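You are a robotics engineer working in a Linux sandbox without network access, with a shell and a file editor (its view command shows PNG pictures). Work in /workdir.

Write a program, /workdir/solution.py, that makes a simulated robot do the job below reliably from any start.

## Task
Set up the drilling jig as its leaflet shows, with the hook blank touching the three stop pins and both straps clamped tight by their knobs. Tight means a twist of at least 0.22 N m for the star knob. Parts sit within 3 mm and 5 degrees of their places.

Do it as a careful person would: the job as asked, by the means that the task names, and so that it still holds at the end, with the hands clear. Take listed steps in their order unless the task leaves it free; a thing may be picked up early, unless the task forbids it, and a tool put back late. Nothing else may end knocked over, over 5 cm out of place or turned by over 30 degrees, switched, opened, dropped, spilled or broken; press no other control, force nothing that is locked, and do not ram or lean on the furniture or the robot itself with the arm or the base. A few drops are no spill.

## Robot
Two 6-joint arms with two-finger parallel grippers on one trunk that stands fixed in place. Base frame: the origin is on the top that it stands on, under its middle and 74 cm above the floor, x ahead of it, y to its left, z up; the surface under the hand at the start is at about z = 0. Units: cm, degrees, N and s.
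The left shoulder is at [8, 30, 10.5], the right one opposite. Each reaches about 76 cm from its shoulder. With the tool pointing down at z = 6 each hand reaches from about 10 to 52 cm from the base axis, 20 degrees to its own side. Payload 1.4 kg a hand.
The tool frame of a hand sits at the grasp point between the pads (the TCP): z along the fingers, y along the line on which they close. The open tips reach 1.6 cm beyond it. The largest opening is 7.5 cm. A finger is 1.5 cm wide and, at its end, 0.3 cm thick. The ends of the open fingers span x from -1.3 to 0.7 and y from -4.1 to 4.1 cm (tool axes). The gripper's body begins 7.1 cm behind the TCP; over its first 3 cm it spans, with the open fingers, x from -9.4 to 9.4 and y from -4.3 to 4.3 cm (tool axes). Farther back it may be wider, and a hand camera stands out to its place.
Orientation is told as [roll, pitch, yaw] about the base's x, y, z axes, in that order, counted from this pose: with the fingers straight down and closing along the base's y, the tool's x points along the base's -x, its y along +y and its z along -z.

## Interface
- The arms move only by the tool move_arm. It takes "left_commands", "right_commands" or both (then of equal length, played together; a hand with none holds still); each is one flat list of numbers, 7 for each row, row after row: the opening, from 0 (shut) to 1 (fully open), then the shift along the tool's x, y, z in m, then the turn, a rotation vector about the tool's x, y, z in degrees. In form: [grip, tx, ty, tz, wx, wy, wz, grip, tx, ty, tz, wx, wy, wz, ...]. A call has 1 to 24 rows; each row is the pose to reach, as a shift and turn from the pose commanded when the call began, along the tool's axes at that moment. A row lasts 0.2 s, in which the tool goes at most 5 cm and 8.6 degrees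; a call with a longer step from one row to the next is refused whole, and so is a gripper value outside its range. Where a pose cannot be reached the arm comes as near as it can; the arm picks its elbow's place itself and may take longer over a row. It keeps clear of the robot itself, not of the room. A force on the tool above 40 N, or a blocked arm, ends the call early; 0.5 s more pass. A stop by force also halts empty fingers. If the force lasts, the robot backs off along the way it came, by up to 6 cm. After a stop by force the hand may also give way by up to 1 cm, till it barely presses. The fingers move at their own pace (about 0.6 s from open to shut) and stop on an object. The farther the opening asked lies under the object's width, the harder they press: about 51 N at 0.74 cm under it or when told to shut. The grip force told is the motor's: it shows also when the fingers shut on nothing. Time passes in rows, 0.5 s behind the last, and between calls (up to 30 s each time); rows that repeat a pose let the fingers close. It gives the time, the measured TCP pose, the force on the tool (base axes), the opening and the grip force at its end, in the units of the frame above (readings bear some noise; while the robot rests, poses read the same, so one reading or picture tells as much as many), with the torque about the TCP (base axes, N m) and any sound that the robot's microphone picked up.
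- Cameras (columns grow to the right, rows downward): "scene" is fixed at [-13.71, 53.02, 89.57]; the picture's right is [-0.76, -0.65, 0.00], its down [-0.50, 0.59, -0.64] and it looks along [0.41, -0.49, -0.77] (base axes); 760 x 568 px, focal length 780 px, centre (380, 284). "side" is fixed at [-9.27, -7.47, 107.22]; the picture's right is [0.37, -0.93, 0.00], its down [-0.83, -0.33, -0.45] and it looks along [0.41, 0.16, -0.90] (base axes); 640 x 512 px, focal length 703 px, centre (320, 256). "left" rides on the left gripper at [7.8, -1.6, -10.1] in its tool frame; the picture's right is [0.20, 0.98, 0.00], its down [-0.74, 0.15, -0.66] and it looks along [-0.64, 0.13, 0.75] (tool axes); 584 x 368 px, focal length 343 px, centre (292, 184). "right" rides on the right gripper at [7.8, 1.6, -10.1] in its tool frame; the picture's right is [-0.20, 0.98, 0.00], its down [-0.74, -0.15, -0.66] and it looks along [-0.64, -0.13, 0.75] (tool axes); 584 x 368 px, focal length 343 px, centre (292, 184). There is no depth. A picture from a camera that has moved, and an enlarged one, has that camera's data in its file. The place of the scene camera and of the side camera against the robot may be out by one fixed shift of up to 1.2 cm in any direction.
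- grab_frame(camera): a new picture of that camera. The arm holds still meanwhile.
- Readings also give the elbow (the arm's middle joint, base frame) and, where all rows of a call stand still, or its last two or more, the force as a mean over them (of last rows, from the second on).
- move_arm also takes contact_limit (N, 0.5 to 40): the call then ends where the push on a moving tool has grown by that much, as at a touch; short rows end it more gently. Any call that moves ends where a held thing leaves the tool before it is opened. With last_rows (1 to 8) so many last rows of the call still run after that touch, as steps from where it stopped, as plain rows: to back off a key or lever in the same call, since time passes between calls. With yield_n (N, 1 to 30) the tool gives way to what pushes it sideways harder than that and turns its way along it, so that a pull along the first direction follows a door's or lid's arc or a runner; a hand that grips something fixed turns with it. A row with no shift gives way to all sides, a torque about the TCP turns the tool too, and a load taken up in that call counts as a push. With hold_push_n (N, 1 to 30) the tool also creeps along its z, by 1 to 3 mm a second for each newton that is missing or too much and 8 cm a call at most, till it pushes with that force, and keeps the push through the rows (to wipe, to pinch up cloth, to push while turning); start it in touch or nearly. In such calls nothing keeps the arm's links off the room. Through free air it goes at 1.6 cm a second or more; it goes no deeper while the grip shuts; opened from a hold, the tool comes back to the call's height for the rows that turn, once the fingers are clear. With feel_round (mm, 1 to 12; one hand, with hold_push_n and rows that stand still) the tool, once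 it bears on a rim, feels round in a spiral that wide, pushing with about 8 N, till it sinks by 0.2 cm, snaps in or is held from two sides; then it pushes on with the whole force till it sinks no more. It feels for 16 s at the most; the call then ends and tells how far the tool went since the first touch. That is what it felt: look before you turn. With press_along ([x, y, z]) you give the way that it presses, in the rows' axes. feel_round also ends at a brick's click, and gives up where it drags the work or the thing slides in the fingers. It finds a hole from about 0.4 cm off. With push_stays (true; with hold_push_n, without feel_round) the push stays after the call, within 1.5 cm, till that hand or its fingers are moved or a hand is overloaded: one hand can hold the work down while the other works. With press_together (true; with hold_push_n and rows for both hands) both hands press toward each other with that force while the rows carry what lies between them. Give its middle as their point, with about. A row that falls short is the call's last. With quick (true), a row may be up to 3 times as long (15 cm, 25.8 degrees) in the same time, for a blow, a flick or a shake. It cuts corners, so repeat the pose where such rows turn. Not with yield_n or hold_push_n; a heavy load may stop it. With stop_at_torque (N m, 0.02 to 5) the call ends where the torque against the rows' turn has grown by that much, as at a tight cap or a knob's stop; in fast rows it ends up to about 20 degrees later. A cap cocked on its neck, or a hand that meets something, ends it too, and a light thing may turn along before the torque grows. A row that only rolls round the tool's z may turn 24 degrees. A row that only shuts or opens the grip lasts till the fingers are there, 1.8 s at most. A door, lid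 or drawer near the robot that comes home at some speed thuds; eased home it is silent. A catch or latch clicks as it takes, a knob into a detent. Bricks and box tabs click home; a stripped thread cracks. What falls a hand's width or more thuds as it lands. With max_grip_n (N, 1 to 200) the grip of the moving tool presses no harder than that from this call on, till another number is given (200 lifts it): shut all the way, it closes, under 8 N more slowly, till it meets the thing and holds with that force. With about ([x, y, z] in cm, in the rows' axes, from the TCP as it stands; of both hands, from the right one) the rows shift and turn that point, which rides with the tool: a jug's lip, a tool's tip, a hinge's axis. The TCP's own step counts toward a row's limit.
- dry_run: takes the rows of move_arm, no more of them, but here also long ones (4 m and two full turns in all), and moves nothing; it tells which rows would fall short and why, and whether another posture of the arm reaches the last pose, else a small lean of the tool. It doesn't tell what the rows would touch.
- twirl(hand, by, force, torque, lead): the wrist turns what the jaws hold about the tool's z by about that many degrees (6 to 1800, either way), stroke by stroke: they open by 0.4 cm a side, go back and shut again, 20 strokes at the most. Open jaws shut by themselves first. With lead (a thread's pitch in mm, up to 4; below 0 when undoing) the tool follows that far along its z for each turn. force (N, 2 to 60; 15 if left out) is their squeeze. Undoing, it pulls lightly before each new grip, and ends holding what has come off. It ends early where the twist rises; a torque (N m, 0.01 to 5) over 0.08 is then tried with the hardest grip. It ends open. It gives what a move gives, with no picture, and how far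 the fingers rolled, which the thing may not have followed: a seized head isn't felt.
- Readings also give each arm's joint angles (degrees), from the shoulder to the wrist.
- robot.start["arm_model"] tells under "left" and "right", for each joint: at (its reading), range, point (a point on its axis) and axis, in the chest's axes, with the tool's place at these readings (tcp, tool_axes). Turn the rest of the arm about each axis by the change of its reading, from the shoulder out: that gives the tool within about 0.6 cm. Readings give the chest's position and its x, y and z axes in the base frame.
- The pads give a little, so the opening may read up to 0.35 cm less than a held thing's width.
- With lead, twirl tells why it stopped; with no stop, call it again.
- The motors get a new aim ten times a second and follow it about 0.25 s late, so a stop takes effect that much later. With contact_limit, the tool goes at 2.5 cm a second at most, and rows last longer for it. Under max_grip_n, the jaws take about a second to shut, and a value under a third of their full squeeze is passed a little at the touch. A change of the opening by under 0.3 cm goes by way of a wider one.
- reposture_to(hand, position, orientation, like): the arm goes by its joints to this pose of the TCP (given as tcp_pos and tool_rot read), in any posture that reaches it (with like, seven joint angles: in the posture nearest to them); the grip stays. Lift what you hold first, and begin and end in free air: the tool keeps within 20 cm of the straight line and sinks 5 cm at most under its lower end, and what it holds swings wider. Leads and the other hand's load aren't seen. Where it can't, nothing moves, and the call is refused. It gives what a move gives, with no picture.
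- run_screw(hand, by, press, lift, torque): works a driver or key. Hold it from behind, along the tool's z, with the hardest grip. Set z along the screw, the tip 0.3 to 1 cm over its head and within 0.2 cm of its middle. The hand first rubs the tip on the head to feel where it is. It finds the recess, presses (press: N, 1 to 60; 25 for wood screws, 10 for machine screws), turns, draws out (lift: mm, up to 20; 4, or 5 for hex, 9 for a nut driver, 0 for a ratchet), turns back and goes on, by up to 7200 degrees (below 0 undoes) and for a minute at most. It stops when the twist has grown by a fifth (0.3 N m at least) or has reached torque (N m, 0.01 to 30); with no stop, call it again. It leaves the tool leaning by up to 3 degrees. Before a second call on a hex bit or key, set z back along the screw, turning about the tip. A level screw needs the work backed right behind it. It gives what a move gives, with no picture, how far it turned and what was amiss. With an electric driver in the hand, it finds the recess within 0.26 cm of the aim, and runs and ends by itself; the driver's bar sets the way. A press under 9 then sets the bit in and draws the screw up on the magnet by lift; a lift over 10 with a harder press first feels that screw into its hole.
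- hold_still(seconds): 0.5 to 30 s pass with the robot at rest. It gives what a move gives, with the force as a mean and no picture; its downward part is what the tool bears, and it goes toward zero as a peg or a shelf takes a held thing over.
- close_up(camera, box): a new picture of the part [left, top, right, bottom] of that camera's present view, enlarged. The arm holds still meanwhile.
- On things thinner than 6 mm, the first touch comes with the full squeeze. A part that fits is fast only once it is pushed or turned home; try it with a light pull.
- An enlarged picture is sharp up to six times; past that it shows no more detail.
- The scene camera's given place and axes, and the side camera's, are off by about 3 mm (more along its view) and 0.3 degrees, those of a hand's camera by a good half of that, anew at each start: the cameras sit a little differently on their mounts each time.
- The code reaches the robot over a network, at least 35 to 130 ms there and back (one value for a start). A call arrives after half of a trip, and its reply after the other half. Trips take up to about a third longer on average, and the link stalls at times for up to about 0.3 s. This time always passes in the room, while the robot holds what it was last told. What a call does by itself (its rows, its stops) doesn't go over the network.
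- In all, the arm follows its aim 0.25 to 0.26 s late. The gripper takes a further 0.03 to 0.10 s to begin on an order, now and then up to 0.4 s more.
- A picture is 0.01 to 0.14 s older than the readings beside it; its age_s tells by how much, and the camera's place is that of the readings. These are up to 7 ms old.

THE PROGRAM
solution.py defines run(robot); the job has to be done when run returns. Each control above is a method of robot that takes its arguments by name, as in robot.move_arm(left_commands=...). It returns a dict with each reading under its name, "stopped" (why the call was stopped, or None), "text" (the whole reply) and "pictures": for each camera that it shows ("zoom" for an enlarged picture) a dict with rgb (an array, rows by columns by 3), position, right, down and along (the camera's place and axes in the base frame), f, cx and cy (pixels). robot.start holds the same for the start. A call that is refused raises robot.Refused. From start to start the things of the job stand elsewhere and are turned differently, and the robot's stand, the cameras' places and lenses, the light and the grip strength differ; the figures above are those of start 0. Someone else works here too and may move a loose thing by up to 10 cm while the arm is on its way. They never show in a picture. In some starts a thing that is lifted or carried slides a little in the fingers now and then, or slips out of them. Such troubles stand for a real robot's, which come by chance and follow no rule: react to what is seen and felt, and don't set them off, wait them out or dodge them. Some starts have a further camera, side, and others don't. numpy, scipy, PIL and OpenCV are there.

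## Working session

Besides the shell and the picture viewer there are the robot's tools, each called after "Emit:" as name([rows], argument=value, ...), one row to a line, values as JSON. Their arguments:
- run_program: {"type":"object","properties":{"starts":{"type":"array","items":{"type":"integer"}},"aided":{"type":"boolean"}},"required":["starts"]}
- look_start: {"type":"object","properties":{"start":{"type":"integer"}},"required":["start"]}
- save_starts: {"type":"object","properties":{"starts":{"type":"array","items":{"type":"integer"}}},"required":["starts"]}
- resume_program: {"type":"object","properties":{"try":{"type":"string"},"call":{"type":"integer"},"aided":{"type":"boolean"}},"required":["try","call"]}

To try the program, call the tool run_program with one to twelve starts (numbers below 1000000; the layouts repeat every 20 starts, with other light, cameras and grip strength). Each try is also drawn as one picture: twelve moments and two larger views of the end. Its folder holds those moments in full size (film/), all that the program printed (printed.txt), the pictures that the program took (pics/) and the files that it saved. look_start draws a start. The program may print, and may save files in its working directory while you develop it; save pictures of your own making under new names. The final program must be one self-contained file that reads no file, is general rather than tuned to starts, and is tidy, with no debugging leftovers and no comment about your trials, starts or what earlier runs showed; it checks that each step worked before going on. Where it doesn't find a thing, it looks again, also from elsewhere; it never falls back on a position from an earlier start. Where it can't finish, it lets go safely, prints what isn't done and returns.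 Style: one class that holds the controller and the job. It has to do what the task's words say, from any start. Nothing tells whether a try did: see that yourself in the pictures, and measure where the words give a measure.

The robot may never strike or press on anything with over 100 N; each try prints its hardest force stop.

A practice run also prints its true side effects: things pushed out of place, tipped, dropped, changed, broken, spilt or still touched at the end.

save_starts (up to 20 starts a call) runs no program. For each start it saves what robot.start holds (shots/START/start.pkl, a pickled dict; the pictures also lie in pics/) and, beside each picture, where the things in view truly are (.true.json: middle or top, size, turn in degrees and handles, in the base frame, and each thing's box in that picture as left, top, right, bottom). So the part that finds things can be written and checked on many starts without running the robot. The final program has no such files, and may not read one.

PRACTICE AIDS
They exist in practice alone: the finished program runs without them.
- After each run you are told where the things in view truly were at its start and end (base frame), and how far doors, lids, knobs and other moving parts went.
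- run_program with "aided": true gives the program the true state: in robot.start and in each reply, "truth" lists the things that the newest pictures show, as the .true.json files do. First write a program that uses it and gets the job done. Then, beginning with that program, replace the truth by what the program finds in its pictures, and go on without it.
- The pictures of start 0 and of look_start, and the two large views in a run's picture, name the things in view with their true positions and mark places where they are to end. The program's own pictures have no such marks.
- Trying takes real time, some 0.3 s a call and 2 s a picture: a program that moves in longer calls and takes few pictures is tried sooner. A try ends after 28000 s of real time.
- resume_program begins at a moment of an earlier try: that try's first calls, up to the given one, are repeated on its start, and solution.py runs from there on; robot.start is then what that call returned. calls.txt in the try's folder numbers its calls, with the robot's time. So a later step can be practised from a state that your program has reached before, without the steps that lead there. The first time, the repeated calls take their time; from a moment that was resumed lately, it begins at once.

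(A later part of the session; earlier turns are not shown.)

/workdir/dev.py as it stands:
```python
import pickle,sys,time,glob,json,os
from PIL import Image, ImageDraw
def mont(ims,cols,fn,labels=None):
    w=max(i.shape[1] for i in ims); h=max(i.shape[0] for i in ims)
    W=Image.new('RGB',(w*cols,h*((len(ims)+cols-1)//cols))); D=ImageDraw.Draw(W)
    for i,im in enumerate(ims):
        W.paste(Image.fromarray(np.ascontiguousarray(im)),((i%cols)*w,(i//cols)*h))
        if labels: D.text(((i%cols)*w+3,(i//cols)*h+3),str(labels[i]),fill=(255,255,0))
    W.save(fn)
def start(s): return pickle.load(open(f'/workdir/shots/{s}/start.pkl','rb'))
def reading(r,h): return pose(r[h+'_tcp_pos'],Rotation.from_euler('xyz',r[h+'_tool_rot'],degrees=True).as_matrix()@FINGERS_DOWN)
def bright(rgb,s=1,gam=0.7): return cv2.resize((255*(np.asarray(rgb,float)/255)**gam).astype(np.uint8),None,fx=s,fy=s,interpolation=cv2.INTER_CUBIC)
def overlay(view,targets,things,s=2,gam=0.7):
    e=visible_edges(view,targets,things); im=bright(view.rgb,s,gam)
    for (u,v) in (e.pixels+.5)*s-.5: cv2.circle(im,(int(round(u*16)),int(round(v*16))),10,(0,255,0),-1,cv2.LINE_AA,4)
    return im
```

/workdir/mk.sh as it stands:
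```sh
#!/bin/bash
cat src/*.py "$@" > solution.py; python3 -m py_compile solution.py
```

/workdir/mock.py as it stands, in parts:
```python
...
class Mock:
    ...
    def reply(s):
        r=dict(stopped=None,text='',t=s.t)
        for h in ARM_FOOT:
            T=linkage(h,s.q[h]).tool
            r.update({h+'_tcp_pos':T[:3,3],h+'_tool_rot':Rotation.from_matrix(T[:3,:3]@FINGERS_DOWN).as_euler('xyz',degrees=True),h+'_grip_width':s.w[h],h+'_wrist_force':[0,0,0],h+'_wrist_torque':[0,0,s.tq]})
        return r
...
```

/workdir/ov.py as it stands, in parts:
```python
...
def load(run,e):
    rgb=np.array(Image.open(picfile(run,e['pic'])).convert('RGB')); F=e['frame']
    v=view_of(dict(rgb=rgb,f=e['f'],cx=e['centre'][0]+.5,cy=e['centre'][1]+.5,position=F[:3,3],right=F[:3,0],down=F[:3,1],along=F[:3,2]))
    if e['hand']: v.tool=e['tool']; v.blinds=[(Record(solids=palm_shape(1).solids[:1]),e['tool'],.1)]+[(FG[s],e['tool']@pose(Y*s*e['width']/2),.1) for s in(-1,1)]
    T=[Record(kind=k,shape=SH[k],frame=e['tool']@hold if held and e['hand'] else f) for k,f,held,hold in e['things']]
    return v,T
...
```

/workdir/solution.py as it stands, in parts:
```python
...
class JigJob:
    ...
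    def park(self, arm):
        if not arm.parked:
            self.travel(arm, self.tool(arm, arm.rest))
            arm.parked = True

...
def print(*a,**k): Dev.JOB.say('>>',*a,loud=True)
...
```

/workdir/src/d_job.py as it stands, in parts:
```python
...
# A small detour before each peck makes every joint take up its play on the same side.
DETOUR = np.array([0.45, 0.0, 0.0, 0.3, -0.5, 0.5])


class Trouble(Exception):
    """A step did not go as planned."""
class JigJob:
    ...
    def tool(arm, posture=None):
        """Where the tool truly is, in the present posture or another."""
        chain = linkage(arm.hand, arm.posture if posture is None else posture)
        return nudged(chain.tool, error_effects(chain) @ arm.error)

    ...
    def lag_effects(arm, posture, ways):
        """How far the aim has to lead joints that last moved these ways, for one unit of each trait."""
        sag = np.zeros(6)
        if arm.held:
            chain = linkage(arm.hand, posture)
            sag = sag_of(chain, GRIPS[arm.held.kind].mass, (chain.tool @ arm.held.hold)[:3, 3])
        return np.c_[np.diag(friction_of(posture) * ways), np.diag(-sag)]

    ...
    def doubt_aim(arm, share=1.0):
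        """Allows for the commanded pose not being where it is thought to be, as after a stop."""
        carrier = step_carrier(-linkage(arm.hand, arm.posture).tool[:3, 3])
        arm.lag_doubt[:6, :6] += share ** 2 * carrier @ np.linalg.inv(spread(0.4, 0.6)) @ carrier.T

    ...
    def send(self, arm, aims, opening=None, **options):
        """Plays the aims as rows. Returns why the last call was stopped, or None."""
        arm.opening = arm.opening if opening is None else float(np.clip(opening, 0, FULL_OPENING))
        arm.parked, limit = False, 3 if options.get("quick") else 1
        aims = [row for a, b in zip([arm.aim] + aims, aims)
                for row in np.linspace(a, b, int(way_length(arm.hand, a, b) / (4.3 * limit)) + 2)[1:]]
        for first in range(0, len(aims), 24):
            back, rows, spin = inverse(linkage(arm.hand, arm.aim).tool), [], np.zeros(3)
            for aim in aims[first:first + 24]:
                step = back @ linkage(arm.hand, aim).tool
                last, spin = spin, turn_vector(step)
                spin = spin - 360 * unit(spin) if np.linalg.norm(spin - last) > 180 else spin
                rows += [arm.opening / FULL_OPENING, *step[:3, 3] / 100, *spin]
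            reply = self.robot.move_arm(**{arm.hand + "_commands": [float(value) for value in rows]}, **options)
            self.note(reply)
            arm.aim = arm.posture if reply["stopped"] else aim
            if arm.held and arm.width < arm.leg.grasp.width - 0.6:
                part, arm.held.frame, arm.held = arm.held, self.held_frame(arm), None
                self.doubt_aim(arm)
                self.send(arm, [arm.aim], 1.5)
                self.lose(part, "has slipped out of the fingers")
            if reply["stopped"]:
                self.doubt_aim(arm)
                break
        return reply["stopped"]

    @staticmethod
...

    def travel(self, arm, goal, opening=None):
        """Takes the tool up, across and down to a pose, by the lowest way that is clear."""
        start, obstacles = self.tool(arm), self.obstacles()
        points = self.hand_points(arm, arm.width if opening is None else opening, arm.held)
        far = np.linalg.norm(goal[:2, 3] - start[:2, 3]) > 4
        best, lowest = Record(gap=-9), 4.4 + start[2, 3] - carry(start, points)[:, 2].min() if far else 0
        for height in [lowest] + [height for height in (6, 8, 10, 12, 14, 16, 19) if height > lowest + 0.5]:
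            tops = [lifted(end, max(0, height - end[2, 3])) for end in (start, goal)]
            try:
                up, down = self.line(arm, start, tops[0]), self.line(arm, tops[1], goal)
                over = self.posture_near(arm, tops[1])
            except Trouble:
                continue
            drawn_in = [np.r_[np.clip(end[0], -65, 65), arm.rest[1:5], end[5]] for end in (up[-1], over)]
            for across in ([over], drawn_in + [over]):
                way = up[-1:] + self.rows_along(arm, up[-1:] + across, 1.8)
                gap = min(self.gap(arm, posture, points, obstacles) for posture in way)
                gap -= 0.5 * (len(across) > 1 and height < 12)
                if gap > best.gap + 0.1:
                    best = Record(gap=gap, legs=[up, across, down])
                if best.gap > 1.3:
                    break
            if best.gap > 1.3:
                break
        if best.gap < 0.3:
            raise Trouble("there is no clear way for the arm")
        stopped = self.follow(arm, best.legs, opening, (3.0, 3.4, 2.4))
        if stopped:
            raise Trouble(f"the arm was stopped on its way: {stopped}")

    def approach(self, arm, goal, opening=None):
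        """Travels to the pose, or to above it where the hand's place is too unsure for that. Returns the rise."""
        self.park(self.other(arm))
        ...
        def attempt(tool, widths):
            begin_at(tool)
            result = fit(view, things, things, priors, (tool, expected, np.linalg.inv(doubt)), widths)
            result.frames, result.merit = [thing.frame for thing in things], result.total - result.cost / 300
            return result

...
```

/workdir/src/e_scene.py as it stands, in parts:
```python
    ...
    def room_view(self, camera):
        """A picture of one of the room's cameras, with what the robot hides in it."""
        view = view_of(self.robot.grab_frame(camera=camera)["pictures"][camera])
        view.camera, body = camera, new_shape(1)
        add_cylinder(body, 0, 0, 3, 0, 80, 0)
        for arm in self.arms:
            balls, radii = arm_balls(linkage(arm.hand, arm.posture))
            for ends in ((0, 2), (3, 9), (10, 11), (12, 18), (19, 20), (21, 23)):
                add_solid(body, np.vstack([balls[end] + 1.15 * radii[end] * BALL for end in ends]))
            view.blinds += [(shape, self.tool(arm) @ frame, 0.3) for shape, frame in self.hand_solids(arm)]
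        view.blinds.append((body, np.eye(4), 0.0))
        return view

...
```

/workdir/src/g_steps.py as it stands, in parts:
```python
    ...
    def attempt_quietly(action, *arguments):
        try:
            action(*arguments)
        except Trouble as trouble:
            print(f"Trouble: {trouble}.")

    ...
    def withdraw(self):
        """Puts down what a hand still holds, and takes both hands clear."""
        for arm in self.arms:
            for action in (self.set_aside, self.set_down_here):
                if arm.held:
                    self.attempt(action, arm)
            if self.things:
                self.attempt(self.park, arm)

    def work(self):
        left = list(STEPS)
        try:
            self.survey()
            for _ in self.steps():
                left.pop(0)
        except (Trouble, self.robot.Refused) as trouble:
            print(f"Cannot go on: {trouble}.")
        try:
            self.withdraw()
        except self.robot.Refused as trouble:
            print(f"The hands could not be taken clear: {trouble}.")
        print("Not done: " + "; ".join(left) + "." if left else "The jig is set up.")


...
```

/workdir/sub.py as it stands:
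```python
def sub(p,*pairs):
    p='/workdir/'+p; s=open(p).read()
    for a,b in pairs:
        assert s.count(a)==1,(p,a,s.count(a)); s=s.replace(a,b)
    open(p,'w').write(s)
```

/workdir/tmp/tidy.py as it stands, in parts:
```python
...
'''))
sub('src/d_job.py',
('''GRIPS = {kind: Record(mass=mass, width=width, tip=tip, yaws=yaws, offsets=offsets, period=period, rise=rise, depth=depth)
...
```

```bash
cd /workdir; cat ov.py | head -30; python3 ov.py 020_start34 65 66 84 85; awk '/== small bush/{f=1} /== large bush/{f=0} f' runs/020_start34/trace.txt | grep peck\ aim | awk '{print}' | sed -E 's/.*at \[([^ ]+) ([^ ]+) ([^ ]+) .*/\1,\2:\3/' | tr '\n' ' '
```

```text
import glob
exec(''.join(open(f).read() for f in sorted(glob.glob('/workdir/src/*.py'))+['/workdir/dev.py']))
SH=part_shapes(); SH['board']=board_shape(); SH['plate']=plate_shape(); FG={s:finger_shape(s) for s in(-1,1)}
def picfile(run,n): return sorted((f for f in glob.glob(f'/workdir/runs/{run}/pics/*.png') if not os.path.basename(f).startswith('000_')),key=lambda f:int(os.path.basename(f).split('_')[0]))[n-1]
def load(run,e):
    rgb=np.array(Image.open(picfile(run,e['pic'])).convert('RGB')); F=e['frame']
    v=view_of(dict(rgb=rgb,f=e['f'],cx=e['centre'][0]+.5,cy=e['centre'][1]+.5,position=F[:3,3],right=F[:3,0],down=F[:3,1],along=F[:3,2]))
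    if e['hand']: v.tool=e['tool']; v.blinds=[(Record(solids=palm_shape(1).solids[:1]),e['tool'],.1)]+[(FG[s],e['tool']@pose(Y*s*e['width']/2),.1) for s in(-1,1)]
    T=[Record(kind=k,shape=SH[k],frame=e['tool']@hold if held and e['hand'] else f) for k,f,held,hold in e['things']]
    return v,T
if __name__=='__main__':
    run=sys.argv[1]; L=pickle.load(open(f'/workdir/runs/{run}/log.pkl','rb')); ims=[]; lab=[]; raw='raw' in sys.argv
    N=[int(a) for a in sys.argv[2:] if a.isdigit()]; sc=1.5 if len(N)<=4 else 1
    for n in N:
        E=[e for e in L if e['pic']==n]
        if E and not raw: v,T=load(run,E[-1]); ims.append(overlay(v,T,T,sc))
        else: ims.append(bright(np.array(Image.open(picfile(run,n)).convert('RGB')),sc))
        lab.append(n)
    mont(ims,2 if len(N)<=4 else 3,'/workdir/tmp/a.png',lab)
-0.07,-0.04:0.57 0.02,0.01:0.55 0.02,0.07:0.56 0.11,-0.08:0.52 -0.05,0.01:0.55 0.14,-0.12:0.58 -0.03,-0.10:0.54 -0.15,0.15:0.58 0.06,0.06:0.55 -0.10,0.18:0.55 -0.10,-0.00:0.57 0.18,0.12:0.59 -0.09,-0.18:0.59 0.05,0.14:0.58 0.12,0.01:0.57 -0.20,0.01:0.55 0.01,-0.25:0.63 0.01,-0.12:0.60 -0.11,0.24:0.59 0.29,-0.10:0.58 -0.16,-0.04:0.55 0.04,0.14:0.58 0.24,-0.01:0.58 -0.24,-0.08:0.59 0.06,0.23:0.58 0.22,-0.27:0.57 -0.14,-0.16:0.55 -0.18,0.11:0.54 0.10,-0.15:0.59 0.21,0.15:0.61 -0.06,0.15:0.60 -0.30,0.02:0.59 -0.14,-0.30:0.57 0.14,-0.11:0.55 0.00,0.34:0.58 0.26,0.07:0.58 -0.08,0.05:0.57 0.09,-0.06:0.57 0.04,-0.03:0.55 0.06,-0.01:0.54 -0.01,-0.11:0.63 -0.09,0.06:0.59 0.08,-0.02:0.56 -0.02,0.07:0.57 -0.19,0.06:0.60 0.16,0.08:0.58 -0.10,0.02:0.61 -0.12,-0.16:0.62 0.05,0.12:0.63 0.04,-0.17:0.62 -0.13,0.14:0.60 -0.09,-0.13:0.59 -0.00,0.22:0.64 0.16,-0.11:0.63 -0.24,-0.01:0.62 0.17,0.07:0.57 0.10,0.19:0.60 -0.13,-0.11:0.59 0.11,-0.28:0.60 0.22,-0.03:0.62 -0.13,0.32:0.59 0.00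,-0.28:0.58 -0.23,-0.12:0.57 -0.06,0.19:0.57 0.30,-0.19:0.62 0.17,0.23:0.58 -0.18,0.24:0.57 0.01,-0.04:0.55 0.32,-0.03:0.56 0.08,-0.12:0.55 -0.20,-0.19:0.64 -0.34,0.08:0.60 -0.05,0.01:0.01 
```

View /workdir/tmp/a.png

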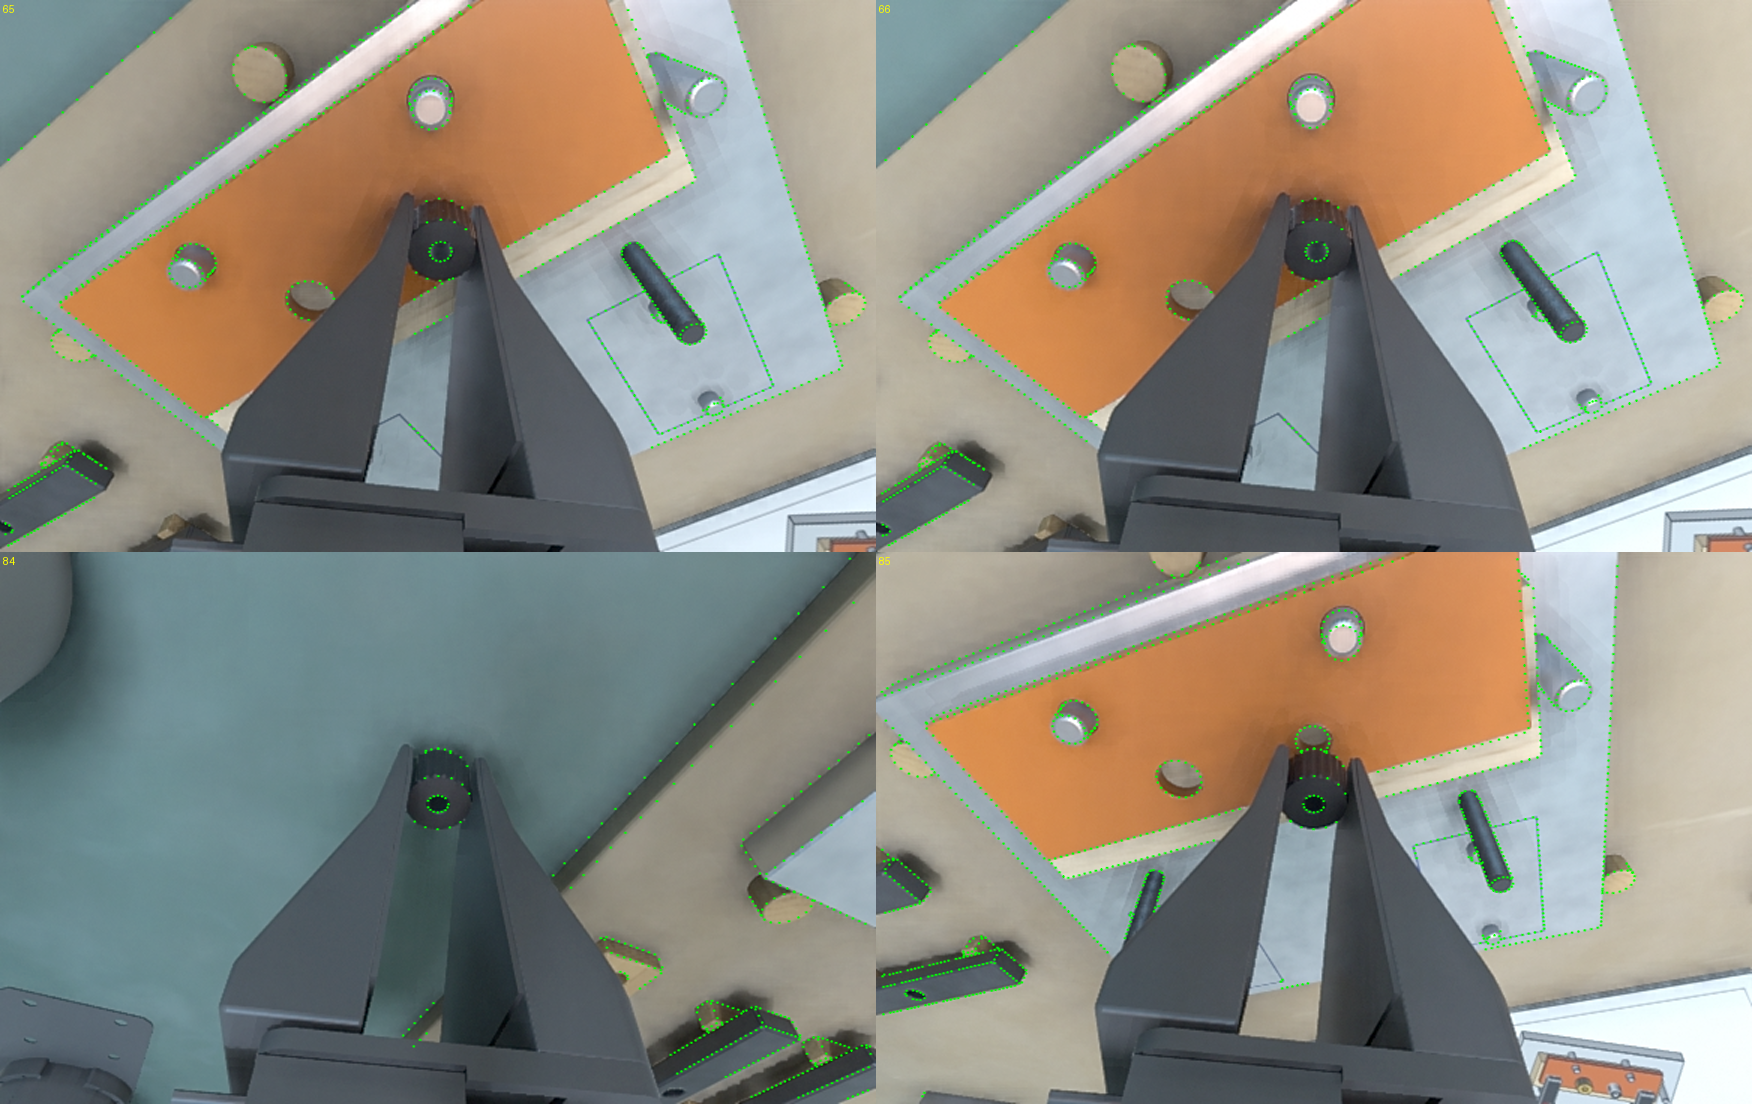

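```bash
cd /workdir; cat runs/01[3-9]_*/trace.txt runs/020*/trace.txt 2>/dev/null | grep "RESULT.*bush" | awk '{k=$3; r=$5; sub(/.*[lr]/,"",r); a[k" lean "r]=a[k" lean "r]" "$7} END{for(k in a) print k":"a[k]}' | sort; python3 - <<'E'
import pickle,numpy as np
exec(open('/workdir/solution.py').read().split('import pickle')[0])
M=pickle.load(open('runs/020_start34/moves.pkl','rb'))
for m in M:
    if m['n'] in (135,136,137,138,140,144,245,246):
        print(m['n'],m['posture'].round(1),(m['aims'][-1]-m['posture']).round(2),m['force'],m['torque'],m['width'])
E
```

```text
large lean 0: 7 2 1 6 1 7 1 2 5 2 1 4 1 6 1 4 3 5 2 1 1
large lean 13: 2 1 1
large lean 7: 2 4
small lean -10: 1 5
small lean 0: 38 5 2 1 1 10 7 1 5 1 1 1 73 1 1 4 1 1
small lean 13: 1
small lean 19: 6 5 1 6
small lean 7: 1 1 7 1
135 [-33.5  17.3  99.4  70.9  -1.1  11. ] [-0.03  0.61  1.09 -1.09  0.3  -0.3 ] [ 2.  -0.6  5.8] [-0.02  0.05 -0.03] 1.59
136 [-33.3  17.4  99.3  70.9  -1.1  11. ] [-0.09  0.64  1.28 -1.3   0.3  -0.17] [ 1.5 -2.   6.2] [ 0.   -0.02 -0.03] 1.59
137 [-33.4  17.3  99.5  70.8  -0.7  10.8] [ 0.04  0.89  1.19 -1.33 -0.08  0.06] [ 2.2 -0.6  6.7] [-0.05  0.03 -0.06] 1.59
138 [-33.4  17.5  99.1  70.7  -0.9  10.8] [-0.06  0.89  1.37 -1.38 -0.34 -0.03] [ 1.  -0.5  7.5] [-0.05 -0.01 -0.03] 1.59
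140 [-33.6  17.2  99.5  70.5  -0.9  10.9] [ 0.05  1.04  1.4  -1.43 -0.42 -0.12] [ 3.5 -1.5  6.9] [ 0.   -0.04 -0.05] 1.59
144 [-33.4  17.4  99.2  70.8  -1.   11.2] [ 0.03  0.96  1.45 -1.58 -0.34 -0.17] [ 1.8 -0.8  6.7] [ 0.   -0.03  0.  ] 1.59
245 [-30.    9.1 107.3  62.4  -3.1  -0.6] [-0.26  0.24  0.27 -0.02  0.49 -0.43] [ 1.8 -0.1  1.2] [ 0.02  0.   -0.01] 1.65
246 [-30.    9.  107.5  62.2  -3.1  -0.5] [-0.26  0.12  0.78 -0.6   0.49 -0.51] [ 3.  -1.   3.8] [0.02 0.03 0.  ] 1.65
```

```bash
cd /workdir; awk '/== block/{n++} n==2&&/== strap/{exit} n==2' runs/020_start41/trace.txt | cut -c1-215
```

```text
154|57|270s == block
154|57|270s   plan block left lean -10 final cost 2.0 [17.14 -4.18 0.48] 0.3s
159|58|289s    look l sure 0.78/659 c7 d [0.19 -0.11 -0.03 -0.29 0.05 0.20] block 0.88/331 [-0.03 0.09 0.08 -0.28 0.62 -0.15] 0.1s
161|59|291s    look l sure 0.79/512 c1 d [0.03 -0.07 0.01 -0.16 -0.03 0.02] block 0.84/344 [-0.04 0.02 0.05 -0.14 -0.18 -0.04] 0.1s
165|60|295s    look l sure 0.67/157 c4 d [0.01 -0.09 -0.11 -0.08 0.04 0.01] 0.2s
165|60|295s    held block 0.82 d [0.03 0.02 -0.03 0.02 -0.15 0.11] w 5.07 true[17.11 -4.50] y40 t9 z0.6 [17.23 -4.49 1.30]
166|60|300s    ! {} ['left hand out of reach, approached as far as the arm can: row 18 (row 18: joint 4 at its end (1 is at the shoulder); short by 1.0 cm and 1.0 degrees)'] 5.07 6.56
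167|61|300s    look l sure 0.84/376 c4 d [0.13 0.04 -0.01 -0.02 -0.37 -0.00] 0.1s
167|61|300s    held block 0.74 d [0.00 0.00 0.00 0.02 0.03 -0.01] w 5.07 true[39.81 19.10] y87 t5 z9.2 [39.95 19.16 9.50]
168|61|305s      peck aim [0.00 0.00 0.73] at [-0.33 -0.43 1.20 -1.18 -0.94 -1.09] F [-1.8  1.2 -4.3]
169|62|305s    look l sure 0.80/137 c4 d [0.16 0.11 -0.01 0.00 -0.25 0.26] 0.1s
169|62|305s    held block 0.60 d [0.00 -0.00 0.00 0.00 0.01 -0.03] w 5.07 true[39.91 20.90] y89 t2 z3.9 [39.98 20.88 3.98]
170|62|309s      peck aim [0.18 0.18 0.96] at [-0.03 -0.26 1.28 -1.49 -1.17 -0.99] F [-2.3 -0.3 -4.8]
171|63|309s    look l sure 0.82/157 c1 d [0.01 -0.02 -0.00 -0.01 -0.14 -0.04] 0.1s
171|63|309s    held block 0.62 d [0.00 -0.00 -0.00 0.00 -0.01 -0.02] w 5.07 true[40.11 20.90] y89 t2 z4.0 [40.14 20.93 4.07]
172|63|312s      peck aim [0.19 0.26 1.20] at [0.06 -0.19 1.47 -1.30 -1.21 -1.14] F [ 1.1  0.  -2.6]
173|63|315s      peck aim [0.17 0.30 1.24] at [0.05 -0.16 1.40 -1.40 -1.29 -1.23] F [ 0.8  0.5 -4.3]
174|64|315s    look l sure 0.85/158 c2 d [0.03 0.04 -0.00 0.01 -0.04 0.07] 0.1s
174|64|315s    held block 0.62 d [0.00 -0.00 0.00 0.00 -0.00 -0.02] w 5.07 true[40.21 21.10] y89 t2 z4.1 [40.23 21.08 4.18]
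175|64|319s      peck aim [0.16 0.35 1.28] at [0.01 -0.12 1.31 -1.51 -1.13 -1.24] F [ 0.5  0.5 -3.6]
176|64|322s      peck aim [0.16 0.40 1.31] at [0.02 0.00 1.37 -1.32 -1.11 -1.18] F [ 4.2 -1.2 -2.9]
177|64|324s      peck aim [0.12 0.44 1.37] at [-0.15 0.04 1.37 -1.43 -0.91 -1.06] F [-1.8 -0.3 -3.6]
178|64|327s      peck aim [0.21 0.45 1.37] at [0.09 0.01 1.46 -1.41 -1.07 -0.97] F [-0.2 -0.1 -3.1]
179|64|330s      peck aim [0.14 0.46 1.37] at [-0.23 0.07 1.18 -1.25 -0.36 -1.19] F [-8.   1.8 -7.5]
181|64|333s      lowered block [-0.66 -0.62 0.09 -1.08 -0.37 -1.37] F [ 5.4  0.  -4.5]
184|65|336s    look l sure 0.53/674 c6 d [0.08 0.11 0.02 -0.00 -0.25 0.14] block 0.19/294 [-0.06 0.03 -0.15 -1.10 0.71 1.08] 0.6s
184|65|336s    look l sure 0.76/753 c10 d [-0.00 0.01 -0.01 -0.04 -0.07 -0.00] block 0.68/320 [-0.03 0.15 0.10 3.53 -0.02 0.31] 0.1s
184|65|336s   does not sit block [-0.56 -0.94 0.52 9.80 0.55 -1.13] true[39.61 20.10] y90 t13 z2.8
184|65|336s   plan block left lean 0 final cost 0.5 [39.59 20.27 3.30] 0.1s
186|66|339s    look l sure 0.72/550 c4 d [0.04 0.10 -0.00 -0.20 0.05 0.12] block 0.70/324 [0.02 0.11 0.02 2.92 -0.54 0.82] 0.1s
188|67|342s    look l sure 0.67/522 c5 d [0.03 -0.00 0.09 -0.29 -0.05 -0.10] block 0.62/339 [0.02 0.01 -0.01 -0.38 0.01 -0.24] 0.3s
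191|68|345s    look l sure 0.78/227 c5 d [0.07 -0.06 -0.12 -0.20 -0.01 0.05] 0.1s
191|68|345s    held block 0.62 d [0.05 0.02 -0.01 0.26 0.14 -0.12] w 5.08 true[39.91 19.80] y90 t12 z3.8 [39.97 20.11 4.36]
193|69|349s    look l sure 0.84/186 c0 d [0.03 -0.01 -0.00 0.00 -0.09 -0.05] 0.1s
193|69|349s    held block 0.64 d [0.00 -0.00 0.00 0.00 -0.03 -0.03] w 5.08 true[40.11 21.30] y90 t1 z4.6 [40.16 21.30 4.58]
194|69|351s      peck aim [0.00 0.00 0.73] at [0.09 0.03 0.59 0.06 0.12 -0.14] F [ 3.6 -0.5  1.2]
195|69|353s      lowered block [0.02 -0.04 -0.10 -0.36 0.41 -0.03] F [2.8 0.5 0.2]
198|70|356s    look l sure 0.72/506 c2 d [-0.01 0.06 0.04 0.01 -0.00 0.13] block 0.72/328 [-0.02 0.03 0.03 -0.03 0.42 0.46] 0.1s
198|70|356s RESULT block l-10l0 pecks 10 [-0.02 0.03 -0.02] tilt 0.4 0.72 true[40.11 21.20] y90 t0 z2.8
```

```bash
cd /workdir; grep -B14 -A8 "Trouble" runs/020_start43/trace.txt | cut -c1-215
```

```text
246|80|447s    look l sure 0.78/952 c3 d [-0.02 -0.06 -0.01 0.04 0.10 -0.09] blank 0.87/76 [-0.00 -0.00 -0.00 -0.00 -0.00 0.00] pin 0.00/0 [0.00 0.00 0.00 0.00 0.00 0.00] pin 0.82/21 [0.00 -0.00 0.00 -0.20 0.26 0.00
246|80|447s   gaps [-0.02 -0.02 -0.01] 0.87 lean [-0.03 -0.01] [0.02 -0.01] [0.01 0.02] true[28.96 13.86] y90 t0 z2.8
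246|80|447s == knob
246|80|447s   plan knob right lean 0 VIA [14.00 0.00 0.00] cost 0.7 [27.74 -21.76 2.00] 0.8s
249|81|456s    look r sure 0.62/214 c3 d [-0.07 -0.03 0.05 -0.03 0.02 -0.17] knob 0.77/95 [0.00 -0.02 -0.01 -0.03 0.32 0.03] 0.3s
251|82|458s    look r sure 0.58/222 c2 d [-0.05 0.01 0.03 -0.03 0.04 0.07] knob 0.76/112 [-0.03 -0.03 0.01 -0.03 0.28 -0.81] 0.4s
254|83|462s    look r sure 0.70/127 c2 d [-0.04 0.10 0.01 0.07 0.04 0.14] 0.3s
254|83|462s    held knob 0.89 d [-0.01 -0.00 -0.02 0.25 1.45 0.13] w 3.65 true[27.76 -21.64] y-90 t0 z4.5 [27.79 -21.74 4.55]
256|84|466s    look r sure 0.72/132 c3 d [0.12 0.00 0.04 0.14 0.01 -0.30] 0.1s
256|84|466s    held knob 0.80 d [0.00 -0.00 0.00 0.00 -0.00 0.01] w 3.65 true[14.36 0.06] y-31 t2 z1.6 [14.28 0.11 1.73]
258|84|469s      lowered knob [0.13 -0.12 0.03 -0.07 -0.16 -0.13] F [-0.1  2.8  3.3]
261|85|472s    look r sure 0.66/272 c2 d [-0.00 0.06 -0.09 -0.02 -0.06 0.12] knob 0.76/98 [-0.04 -0.02 0.01 0.02 -0.01 0.27] 0.3s
261|85|472s   plan knob left lean 0 final cost 1.2 [14.09 -0.15 0.01] 0.2s
266|86|488s    look l sure 0.55/344 c2 d [0.05 0.01 -0.02 0.06 0.06 0.03] knob 0.02/99 [0.04 -0.00 0.00 0.00 0.00 -0.06] 0.4s
266|86|488s >> Trouble: the knob is not where it was.
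270|87|493s    look l sure 0.83/461 c2 d [-0.02 -0.03 0.02 -0.02 -0.08 0.08] 0.1s
271|88|493s      confirm knob 0.68 (was 0.73) [14.77 6.54 0.01] tilt 0 true[14.76 6.56] y-30 t0 z0.0
272|89|493s      confirm knob 0.29 (was 0.47) [35.75 -18.52 5.06] tilt 113 true[36.66 -21.74] y-90 t0 z2.0
272|89|493s    find left knob [14.77 6.54 0.01]
272|89|493s   plan knob left lean 0 final cost 1.2 [14.77 6.54 0.01] 0.1s
274|90|506s    look l sure 0.64/514 c4 d [-0.06 -0.06 -0.03 -0.05 -0.03 -0.24] knob 0.76/99 [0.04 -0.06 -0.02 0.14 0.19 0.42] 0.5s
276|91|509s    look l sure 0.62/278 c3 d [0.05 -0.02 -0.01 -0.02 0.06 0.04] knob 0.79/115 [0.02 0.02 0.01 0.09 0.04 -0.09] 0.3s
279|92|512s    look l sure 0.66/371 c5 d [-0.07 -0.07 -0.04 -0.08 0.25 -0.14] 0.3s
```

```bash
cd /workdir; python3 - <<'E'
import pickle,numpy as np
exec(open('/workdir/solution.py').read().split('import pickle')[0])
np.set_printoptions(suppress=True,linewidth=200)
M=pickle.load(open('runs/020_start41/moves.pkl','rb'))
for m in M:
    if 158<=m['n']<=172 or 181<=m['n']<=186:
        print(m['n'],len(m['aims']),m['posture'].round(1),'aim-p',(m['aims'][-1]-m['posture']).round(2),'fix',m.get('fix',np.zeros(6)).round(2),'max4 %.1f'%m['aims'][:,3].max(),m['force'],m['traits'][6:].round(1))
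E
grep -h "out of reach" runs/01[3-9]*/trace.txt runs/020*/trace.txt | cut -c1-230 | head -20
```

```text
158 41 [-73.2  36.6  70.3  77.    5.9 -27.7] aim-p [-0.17  0.62 -0.42 -0.12  0.18 -0.07] fix [ 0.01  0.06  0.01 -0.03  0.01 -0.01] max4 80.0 [-0.9  2.4  1.2] [1.  0.9 1.  1.1 1.1 1. ]
160 5 [-73.3  37.1  77.3  69.6   5.5 -27.3] aim-p [-0.09  0.7   0.18 -0.1  -0.29  0.24] fix [-0.01  0.03  0.06 -0.04  0.03 -0.01] max4 75.5 [ 1.1 -1.4  0.6] [1.  0.9 1.  1.1 1.2 1. ]
162 2 [-73.4  36.4  77.6  69.3   5.5 -27.3] aim-p [-0.18 -0.75  0.19 -0.08 -0.    0.02] fix [ 0.   -0.03  0.03 -0.02 -0.    0.  ] max4 69.3 [ 3.5 -8.9  0.6] [1.  0.9 1.  1.1 1.2 1. ]
163 1 [-73.3  36.3  77.7  69.2   5.3 -27.3] aim-p [-0.21 -0.65  0.1  -0.01  0.17 -0.02] fix [0. 0. 0. 0. 0. 0.] max4 69.2 [ 0.9 -3.2  0.2] [1.  0.9 1.  1.1 1.2 1. ]
164 2 [-73.2  36.2  76.   70.3   5.3 -27.1] aim-p [-0.14 -2.   -1.01  1.9  -0.06 -0.1 ] fix [ 0.13  0.38  0.22 -1.26  0.03  0.15] max4 72.2 [ 0.2 -0.3 -6.2] [1.  0.9 1.  1.1 1.2 1. ]
166 22 [-17.3  32.7  64.3  85.7   1.  -17.5] aim-p [ 3.97  4.46  5.07 -3.96 -1.5   0.78] fix [-3.66 -3.5  -4.79  4.31  1.69 -1.14] max4 87.3 [ 3.  -1.1 -4.3] [1.  0.9 0.9 1.2 1.2 1. ]
168 18 [-13.6  35.4  73.7  77.2  -1.4 -15.8] aim-p [ 0.25  2.77 -0.72  0.86  0.82 -0.97] fix [0. 0. 0. 0. 0. 0.] max4 85.8 [-1.8  1.2 -4.3] [1.  0.3 0.8 1.6 1.1 1. ]
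170 11 [-13.3  35.7  73.2  77.5  -1.6 -15.3] aim-p [ 0.14  2.93 -0.94  1.11  1.11 -1.04] fix [0. 0. 0. 0. 0. 0.] max4 81.3 [-2.3 -0.3 -4.8] [1.  0.3 0.8 1.6 1.1 1. ]
172 10 [-13.3  35.9  72.4  78.1  -1.4 -15.2] aim-p [ 0.24  2.86 -0.57  0.97  0.93 -1.07] fix [0. 0. 0. 0. 0. 0.] max4 81.9 [ 1.1  0.  -2.6] [1.  0.3 0.8 1.6 1.1 1. ]
181 4 [-14.1  35.6  74.8  76.7  -1.5 -15.8] aim-p [ 0.12  1.61 -0.4   0.87  0.78 -1.4 ] fix [0. 0. 0. 0. 0. 0.] max4 77.8 [ 5.4  0.  -4.5] [1.  0.3 0.8 1.6 1.1 1. ]
182 1 [-14.3  34.3  75.4  75.9  -1.9 -15. ] aim-p [ 0.13  1.24 -0.62  0.75  0.45 -0.82] fix [0. 0. 0. 0. 0. 0.] max4 76.7 [ 7.5 -0.4 -5. ] [1.  0.3 0.8 1.6 1.1 1. ]
183 6 [-14.5  30.8  68.9  84.1  -2.9 -14.3] aim-p [ 0.22  2.25  0.03 -1.51  0.99 -0.64] fix [-0.14 -2.92 -0.37  1.63 -0.79  0.54] max4 82.6 [ 0.2  0.4 -1.7] [1.  0.3 0.8 1.6 1.1 1. ]
185 5 [-20.3  29.3  75.3  76.6  10.  -22.6] aim-p [ 0.02 -0.35  0.07  0.08  0.66 -0.32] fix [-0.12 -0.22  0.16 -0.13 -0.39  0.12] max4 84.1 [ 4.2 -2.   0.1] [1.  0.8 0.8 1.6 1.2 1. ]
421|107|858s    ! {} ['left hand out of reach, approached as far as the arm can: row 2 (row 2: joint 4 at its end (1 is at the shoulder); short by 1.3 cm and 1.0 degrees)'] 3.67 5.14
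432|108|895s    ! {} ['left hand out of reach, approached as far as the arm can: row 3 (row 3: joint 6 at its end (1 is at the shoulder); short by 0.9 cm and 3.0 degrees)'] 5.18 5.14
166|60|300s    ! {} ['left hand out of reach, approached as far as the arm can: row 18 (row 18: joint 4 at its end (1 is at the shoulder); short by 1.0 cm and 1.0 degrees)'] 5.07 6.56
```

```bash
cd /workdir; python3 - <<'E'
import pickle,numpy as np
exec(open('/workdir/solution.py').read().split('import pickle')[0])
np.set_printoptions(suppress=True,linewidth=200)
M=pickle.load(open('runs/020_start41/moves.pkl','rb'))
m=[m for m in M if m['n']==166][0]; print(m['aims'][13:].round(1)); print(m['posture'].round(1), m['stopped'])
S=pickle.load(open('shots/0/start.pkl','rb')); print([j['range'] for j in S['arm_model']['left']['joints']] if 'joints' in S['arm_model']['left'] else S['arm_model']['left'])
E
sed -n 164,168p runs/020_start41/calls.txt; for r in runs/01[3-9]*; do grep -l "out of reach" $r/trace.txt 2>/dev/null; done; grep -B2 -A3 "out of reach" runs/017_start28/trace.txt | cut -c1-200
```

```text
[[-30.4  31.8  62.8  87.1   0.8 -19.3]
 [-26.1  31.7  63.1  87.2   0.4 -18.6]
 [-22.2  31.7  63.3  87.2  -0.  -17.9]
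 [-18.8  31.7  63.5  87.3  -0.4 -17.3]
 [-15.7  31.6  63.7  87.3  -0.7 -16.8]
 [-12.9  31.6  63.8  87.3  -1.  -16.3]
 [-13.   35.4  64.1  87.   -0.5 -16.3]
 [-13.3  37.1  66.4  84.8  -0.5 -16.7]
 [-13.3  37.1  69.4  81.8  -0.5 -16.7]]
[-17.3  32.7  64.3  85.7   1.  -17.5] None
{'at': [0.42, 25.33, 0.0, 75.92, 79.78, 89.54, 0.48], 'range': [[-148.0, 173.0], [-88.0, 118.0], [0.0, 0.0], [2.0, 175.0], [-88.0, 88.0], [2.0, 178.0], [-118.0, 118.0]], 'point': [[6.0, 30.0, -4.09], [8.0, 29.98, 0.0], [8.0, 29.98, 0.0], [19.3, 29.9, 23.86], [44.5, 29.72, 24.97], [48.31, 29.69, 17.5], [44.3, 29.69, 14.04]], 'axis': [[0.0, 0.0, -1.0], [0.0073, 1.0, 0.0], [0.0, 0.0, 0.0], [0.0073, 1.0, 0.0], [0.0073, 1.0, 0.0], [0.9998, -0.0073, -0.0181], [0.0182, 0.0078, 0.9998]], 'slides': [False, False, False, False, False, False, False], 'tcp': [39.66, 29.59, 1.02], 'tool_axes': [[-0.9998, -0.0011, 0.0182], [-0.0013, 1.0, -0.0078], [-0.0182, -0.0078, -0.9998]]}
164 295.0 s move_arm
165 295.1 s grab_frame
166 300.4 s move_arm
167 300.6 s grab_frame
168 305.3 s move_arm
runs/017_start28/trace.txt
420|107|856s    look l sure 0.70/735 c4 d [0.09 -0.09 -0.09 -0.13 -0.09 0.05] 0.7s
420|107|856s    held knob 0.72 d [0.11 0.02 0.05 -0.07 -0.05 0.19] w 3.67 true[34.79 11.37] y-120 t0 z7.0 [34.63 11.48 7.08]
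421|107|858s    ! {} ['left hand out of reach, approached as far as the arm can: row 2 (row 2: joint 4 at its end (1 is at the shoulder); short by 1.3 cm and 1.0 degrees)'] 3.67 5.14
423|108|859s    look l sure 0.70/735 c7 d [0.04 0.01 -0.11 -0.12 0.06 0.17] 0.5s
423|108|859s    held knob 0.68 d [0.00 0.00 0.00 0.00 -0.02 0.00] w 3.67 true[34.89 11.37] y-120 t0 z7.0 [34.62 11.48 7.10]
427|108|880s      peck aim [0.00 0.00 0.40] at [-0.04 -0.12 0.07 1.97 -0.41 -5.60] F [10.2 -4.5  0.4]
428|108|884s      lowered knob [0.07 0.03 0.05 2.25 -1.08 -5.52] F [ 1.3 -3.1 -5.9]
430|108|892s     turn 80 -150 False w 3.68 F [ 2.2 -0.3 -4.1] T [-0.06  0.    0.04] lag -5.0 z 7.15
432|108|895s    ! {} ['left hand out of reach, approached as far as the arm can: row 3 (row 3: joint 6 at its end (1 is at the shoulder); short by 0.9 cm and 3.0 degrees)'] 5.18 5.14
433|109|895s    look l sure 0.62/1061 c13 d [0.02 0.11 0.01 -0.05 0.07 0.28] knob 0.64/114 [0.06 0.01 -0.13 0.02 0.66 -3.32] 0.8s
433|109|895s    look l sure 0.63/1064 c5 d [0.00 0.00 0.00 -0.03 0.03 0.01] knob 0.81/109 [0.02 0.01 -0.03 0.44 -0.87 -0.94] 0.7s
433|109|895s RESULT knob r0l0l0 pecks 8 [-0.05 -0.12 -0.41] tilt 3.1 0.81 true[34.89 11.37] y108 t0 z7.0
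```

```bash
cd /workdir; python3 - <<'E'
from sub import sub
sub('src/d_job.py',
('''            arm.aim = arm.posture if reply["stopped"] else aim
''','''            arm.aim, stopped = arm.posture if reply["stopped"] else aim, reply["stopped"]
            if not stopped and "out of reach" in reply["text"]:
                arm.aim, stopped = arm.posture + self.lag_effects(arm, arm.posture, 0) @ arm.traits, FELL_SHORT
'''),
('''            if reply["stopped"]:
                self.doubt_aim(arm)
                break
        return reply["stopped"]
''','''            if stopped:
                self.doubt_aim(arm)
                break
        return stopped
'''),
('''    def travel(self, arm, goal, opening=None):''','''    def travel(self, arm, goal, opening=None, tries=3):'''),
('''        if stopped:
            raise Trouble(f"the arm was stopped on its way: {stopped}")
''','''        if stopped == FELL_SHORT and tries > 1:
            self.travel(arm, goal, opening, tries - 1)
        elif stopped:
            raise Trouble(f"the arm was stopped on its way: {stopped}")
'''),
('''DETOUR = np.array([0.45, 0.0, 0.0, 0.3, -0.5, 0.5])
''','''DETOUR = np.array([0.45, 0.0, 0.0, 0.3, -0.5, 0.5])
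FELL_SHORT = "a joint came to its end"
'''))
E
grep -n "def send" -A32 src/d_job.py; grep -n "self.park(" src/*.py
```

```text
221:    def send(self, arm, aims, opening=None, **options):
222-        """Plays the aims as rows. Returns why the last call was stopped, or None."""
223-        arm.opening = arm.opening if opening is None else float(np.clip(opening, 0, FULL_OPENING))
224-        arm.parked, limit = False, 3 if options.get("quick") else 1
225-        aims = [row for a, b in zip([arm.aim] + aims, aims)
226-                for row in np.linspace(a, b, int(way_length(arm.hand, a, b) / (4.3 * limit)) + 2)[1:]]
227-        for first in range(0, len(aims), 24):
228-            back, rows, spin = inverse(linkage(arm.hand, arm.aim).tool), [], np.zeros(3)
229-            for aim in aims[first:first + 24]:
230-                step = back @ linkage(arm.hand, aim).tool
231-                last, spin = spin, turn_vector(step)
232-                spin = spin - 360 * unit(spin) if np.linalg.norm(spin - last) > 180 else spin
233-                rows += [arm.opening / FULL_OPENING, *step[:3, 3] / 100, *spin]
234-            reply = self.robot.move_arm(**{arm.hand + "_commands": [float(value) for value in rows]}, **options)
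235-            self.note(reply)
236-            arm.aim, stopped = arm.posture if reply["stopped"] else aim, reply["stopped"]
237-            if not stopped and "out of reach" in reply["text"]:
238-                arm.aim, stopped = arm.posture + self.lag_effects(arm, arm.posture, 0) @ arm.traits, FELL_SHORT
239-            if arm.held and arm.width < arm.leg.grasp.width - 0.6:
240-                part, arm.held.frame, arm.held = arm.held, self.held_frame(arm), None
241-                self.doubt_aim(arm)
242-                self.send(arm, [arm.aim], 1.5)
243-                self.lose(part, "has slipped out of the fingers")
244-            if stopped:
245-                self.doubt_aim(arm)
246-                break
247-        return stopped
248-
249-    @staticmethod
250-    def rows_along(arm, knots, pace):
251-        """Postures through the knots, at most pace cm apart, eased at both ends."""
252-        knots = np.array(knots)
253-        marks = np.cumsum([0] + [way_length(arm.hand, a, b) + 1e-6 for a, b in zip(knots[:-1], knots[1:])])
src/d_job.py:352:        self.park(self.other(arm))
src/e_scene.py:186:                self.park(self.other(arm))
src/e_scene.py:212:            self.park(arm)
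```

```bash
cd /workdir; python3 - <<'E'
from sub import sub
sub('src/e_scene.py',('''        for arm in self.arms:
            self.park(arm)
''','''        for arm in self.arms:
            self.attempt_quietly(self.park, arm)
'''))
E
sed -n '/def attempt(self/,$p' src/g_steps.py | head -30; grep -n "linprog" -B6 -A4 src/e_scene.py | tail -14; ./mk.sh devlog.py; timeout 500 python3 mock.py 1 12 2>&1 | cut -c1-200; cp -r src old/src_021; ./mk.sh; wc solution.py; grep -n -i -E "truth|debug|trial|start [0-9]|open\(|pickle" solution.py
```

```text
    def attempt(self, action, *arguments):
        """Runs an action. After a trouble it says so, backs the hands off and returns None."""
        try:
            return action(*arguments)
        except Trouble as trouble:
            print(f"Trouble: {trouble}.")
            for arm in self.arms:
                if not arm.parked and self.tool(arm)[2, 3] < 12:
                    self.attempt_quietly(self.back_off, arm)

    @staticmethod
    def attempt_quietly(action, *arguments):
        try:
            action(*arguments)
        except Trouble as trouble:
            print(f"Trouble: {trouble}.")

    def back_off(self, arm):
        self.relax(arm)
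        opening = arm.opening if arm.held or arm.width < 0.3 or arm.opening else arm.width + 1.5
        self.shift(arm, lifted(self.tool(arm), 3.5), opening=opening, wait=2, pace=0.8)
        if arm.held:
            self.watch(arm, fresh=True)

    @staticmethod
    def sits(part, goal):
        """Whether the part lies as the goal asks; a knob may be anywhere down its thread."""
        step = step_between(goal, part.frame)
        yaw = wrapped(yaw_of(part.frame) - yaw_of(goal), GRIPS[part.kind].period) * (GRIPS[part.kind].period > 90)
        across, height, tilt = {"blank": (1.2, 0.25, 4.5), "knob": (0.3, 1.2, 8)}.get(part.kind, (0.27, 0.25, 4.5))
30-    def resting(kind, lie, base, obstacles):
31-        """How a part that lies this way on the level frame base comes to rest on the obstacles there, maybe aslant."""
32-        skin = carry(lie.frame, SKINS[kind])
33-        for _ in range(2):
34-            points = carry(base, skin - Z * skin[:, 2].min())
35-            levers, lacks = points[:, :2] - base[:2, 3], heights_of(obstacles, points) - points[:, 2]
36:            change = linprog((0.1, 0.1, 0.1, 0.1, 1), -np.c_[levers, -levers, np.ones(len(levers))], -lacks,
37-                             bounds=[(0, 0.35)] * 4 + [(None, None)]).x
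38-            base = nudged(base, np.r_[0, 0, change[4], np.degrees([change[1] - change[3], change[2] - change[0], 0])])
39-        return base @ lie.frame
40-
297|118|721s >> The jig is set up.
1 cpu 19  pin:l0 pin:l0 pin:l0 bla:l0 push push tem:l0 push push push push sma:l0 lar:r13 blo:l0 blo:r7l0 str:l7 str:l13 push push push push kno:r0l0 screw:True kno:r0l0 screw:True screw:True
264|104|650s >> The jig is set up.
12 cpu 15  pin:l0 pin:l0 pin:l0 bla:l0 push push tem:l0 push push push push sma:r0 lar:r0 blo:r0 blo:r19 str:r0 str:r-10 push push kno:r0 screw:True kno:r0l0 screw:True screw:True
  1997  12747 107424 solution.py
```

```bash
cd /workdir; python3 - <<'E'
from sub import sub
sub('src/e_scene.py',('self.attempt_quietly(self.park, arm)','self.attempt(self.park, arm)'))
sub('src/g_steps.py',('''    def attempt(self, action, *arguments):''','''    def attempt(self, action, *arguments, backing=True):'''),
('''                if not arm.parked and self.tool(arm)[2, 3] < 12:
                    self.attempt_quietly(self.back_off, arm)

    @staticmethod
    def attempt_quietly(action, *arguments):
        try:
            action(*arguments)
        except Trouble as trouble:
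            print(f"Trouble: {trouble}.")
''','''                if backing and not arm.parked and self.tool(arm)[2, 3] < 12:
                    self.attempt(self.back_off, arm, backing=False)
'''),
('''    def work(self):
        left''','''    def work(self):
        """Does the job as far as it goes; whatever ends it, the hands let go and come clear."""
        left'''),
('''        except (Trouble, self.robot.Refused) as trouble:
            print(f"Cannot''','''        except Exception as trouble:
            print(f"Cannot'''))
sub('src/d_job.py',('''FELL_SHORT = "a joint came to its end"


class Trouble(Exception):
    """A step did not go as planned."""
''','''FELL_SHORT = "a joint came to its end"
# What a step raises when it does not go as planned.
Trouble = RuntimeError
'''))
E
./mk.sh devlog.py; timeout 500 python3 mock.py 5 2>&1 | cut -c1-200; cp -r src old/src_021b; ./mk.sh; grep -c "^class " solution.py; grep -n attempt_quietly solution.py; md5sum solution.py
```

```text
294|113|726s >> The jig is set up.
5 cpu 15  pin:l0 pin:l0 pin:l0 bla:l0 push push tem:l0 push push push push sma:l0 lar:r0 blo:r0 blo:r0l0 str:r0 str:r19 push push push push kno:r0 screw:True kno:r0l0 screw:True screw:True
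1
6af83c746366e56763eebbe0b0a104cc  solution.py
```

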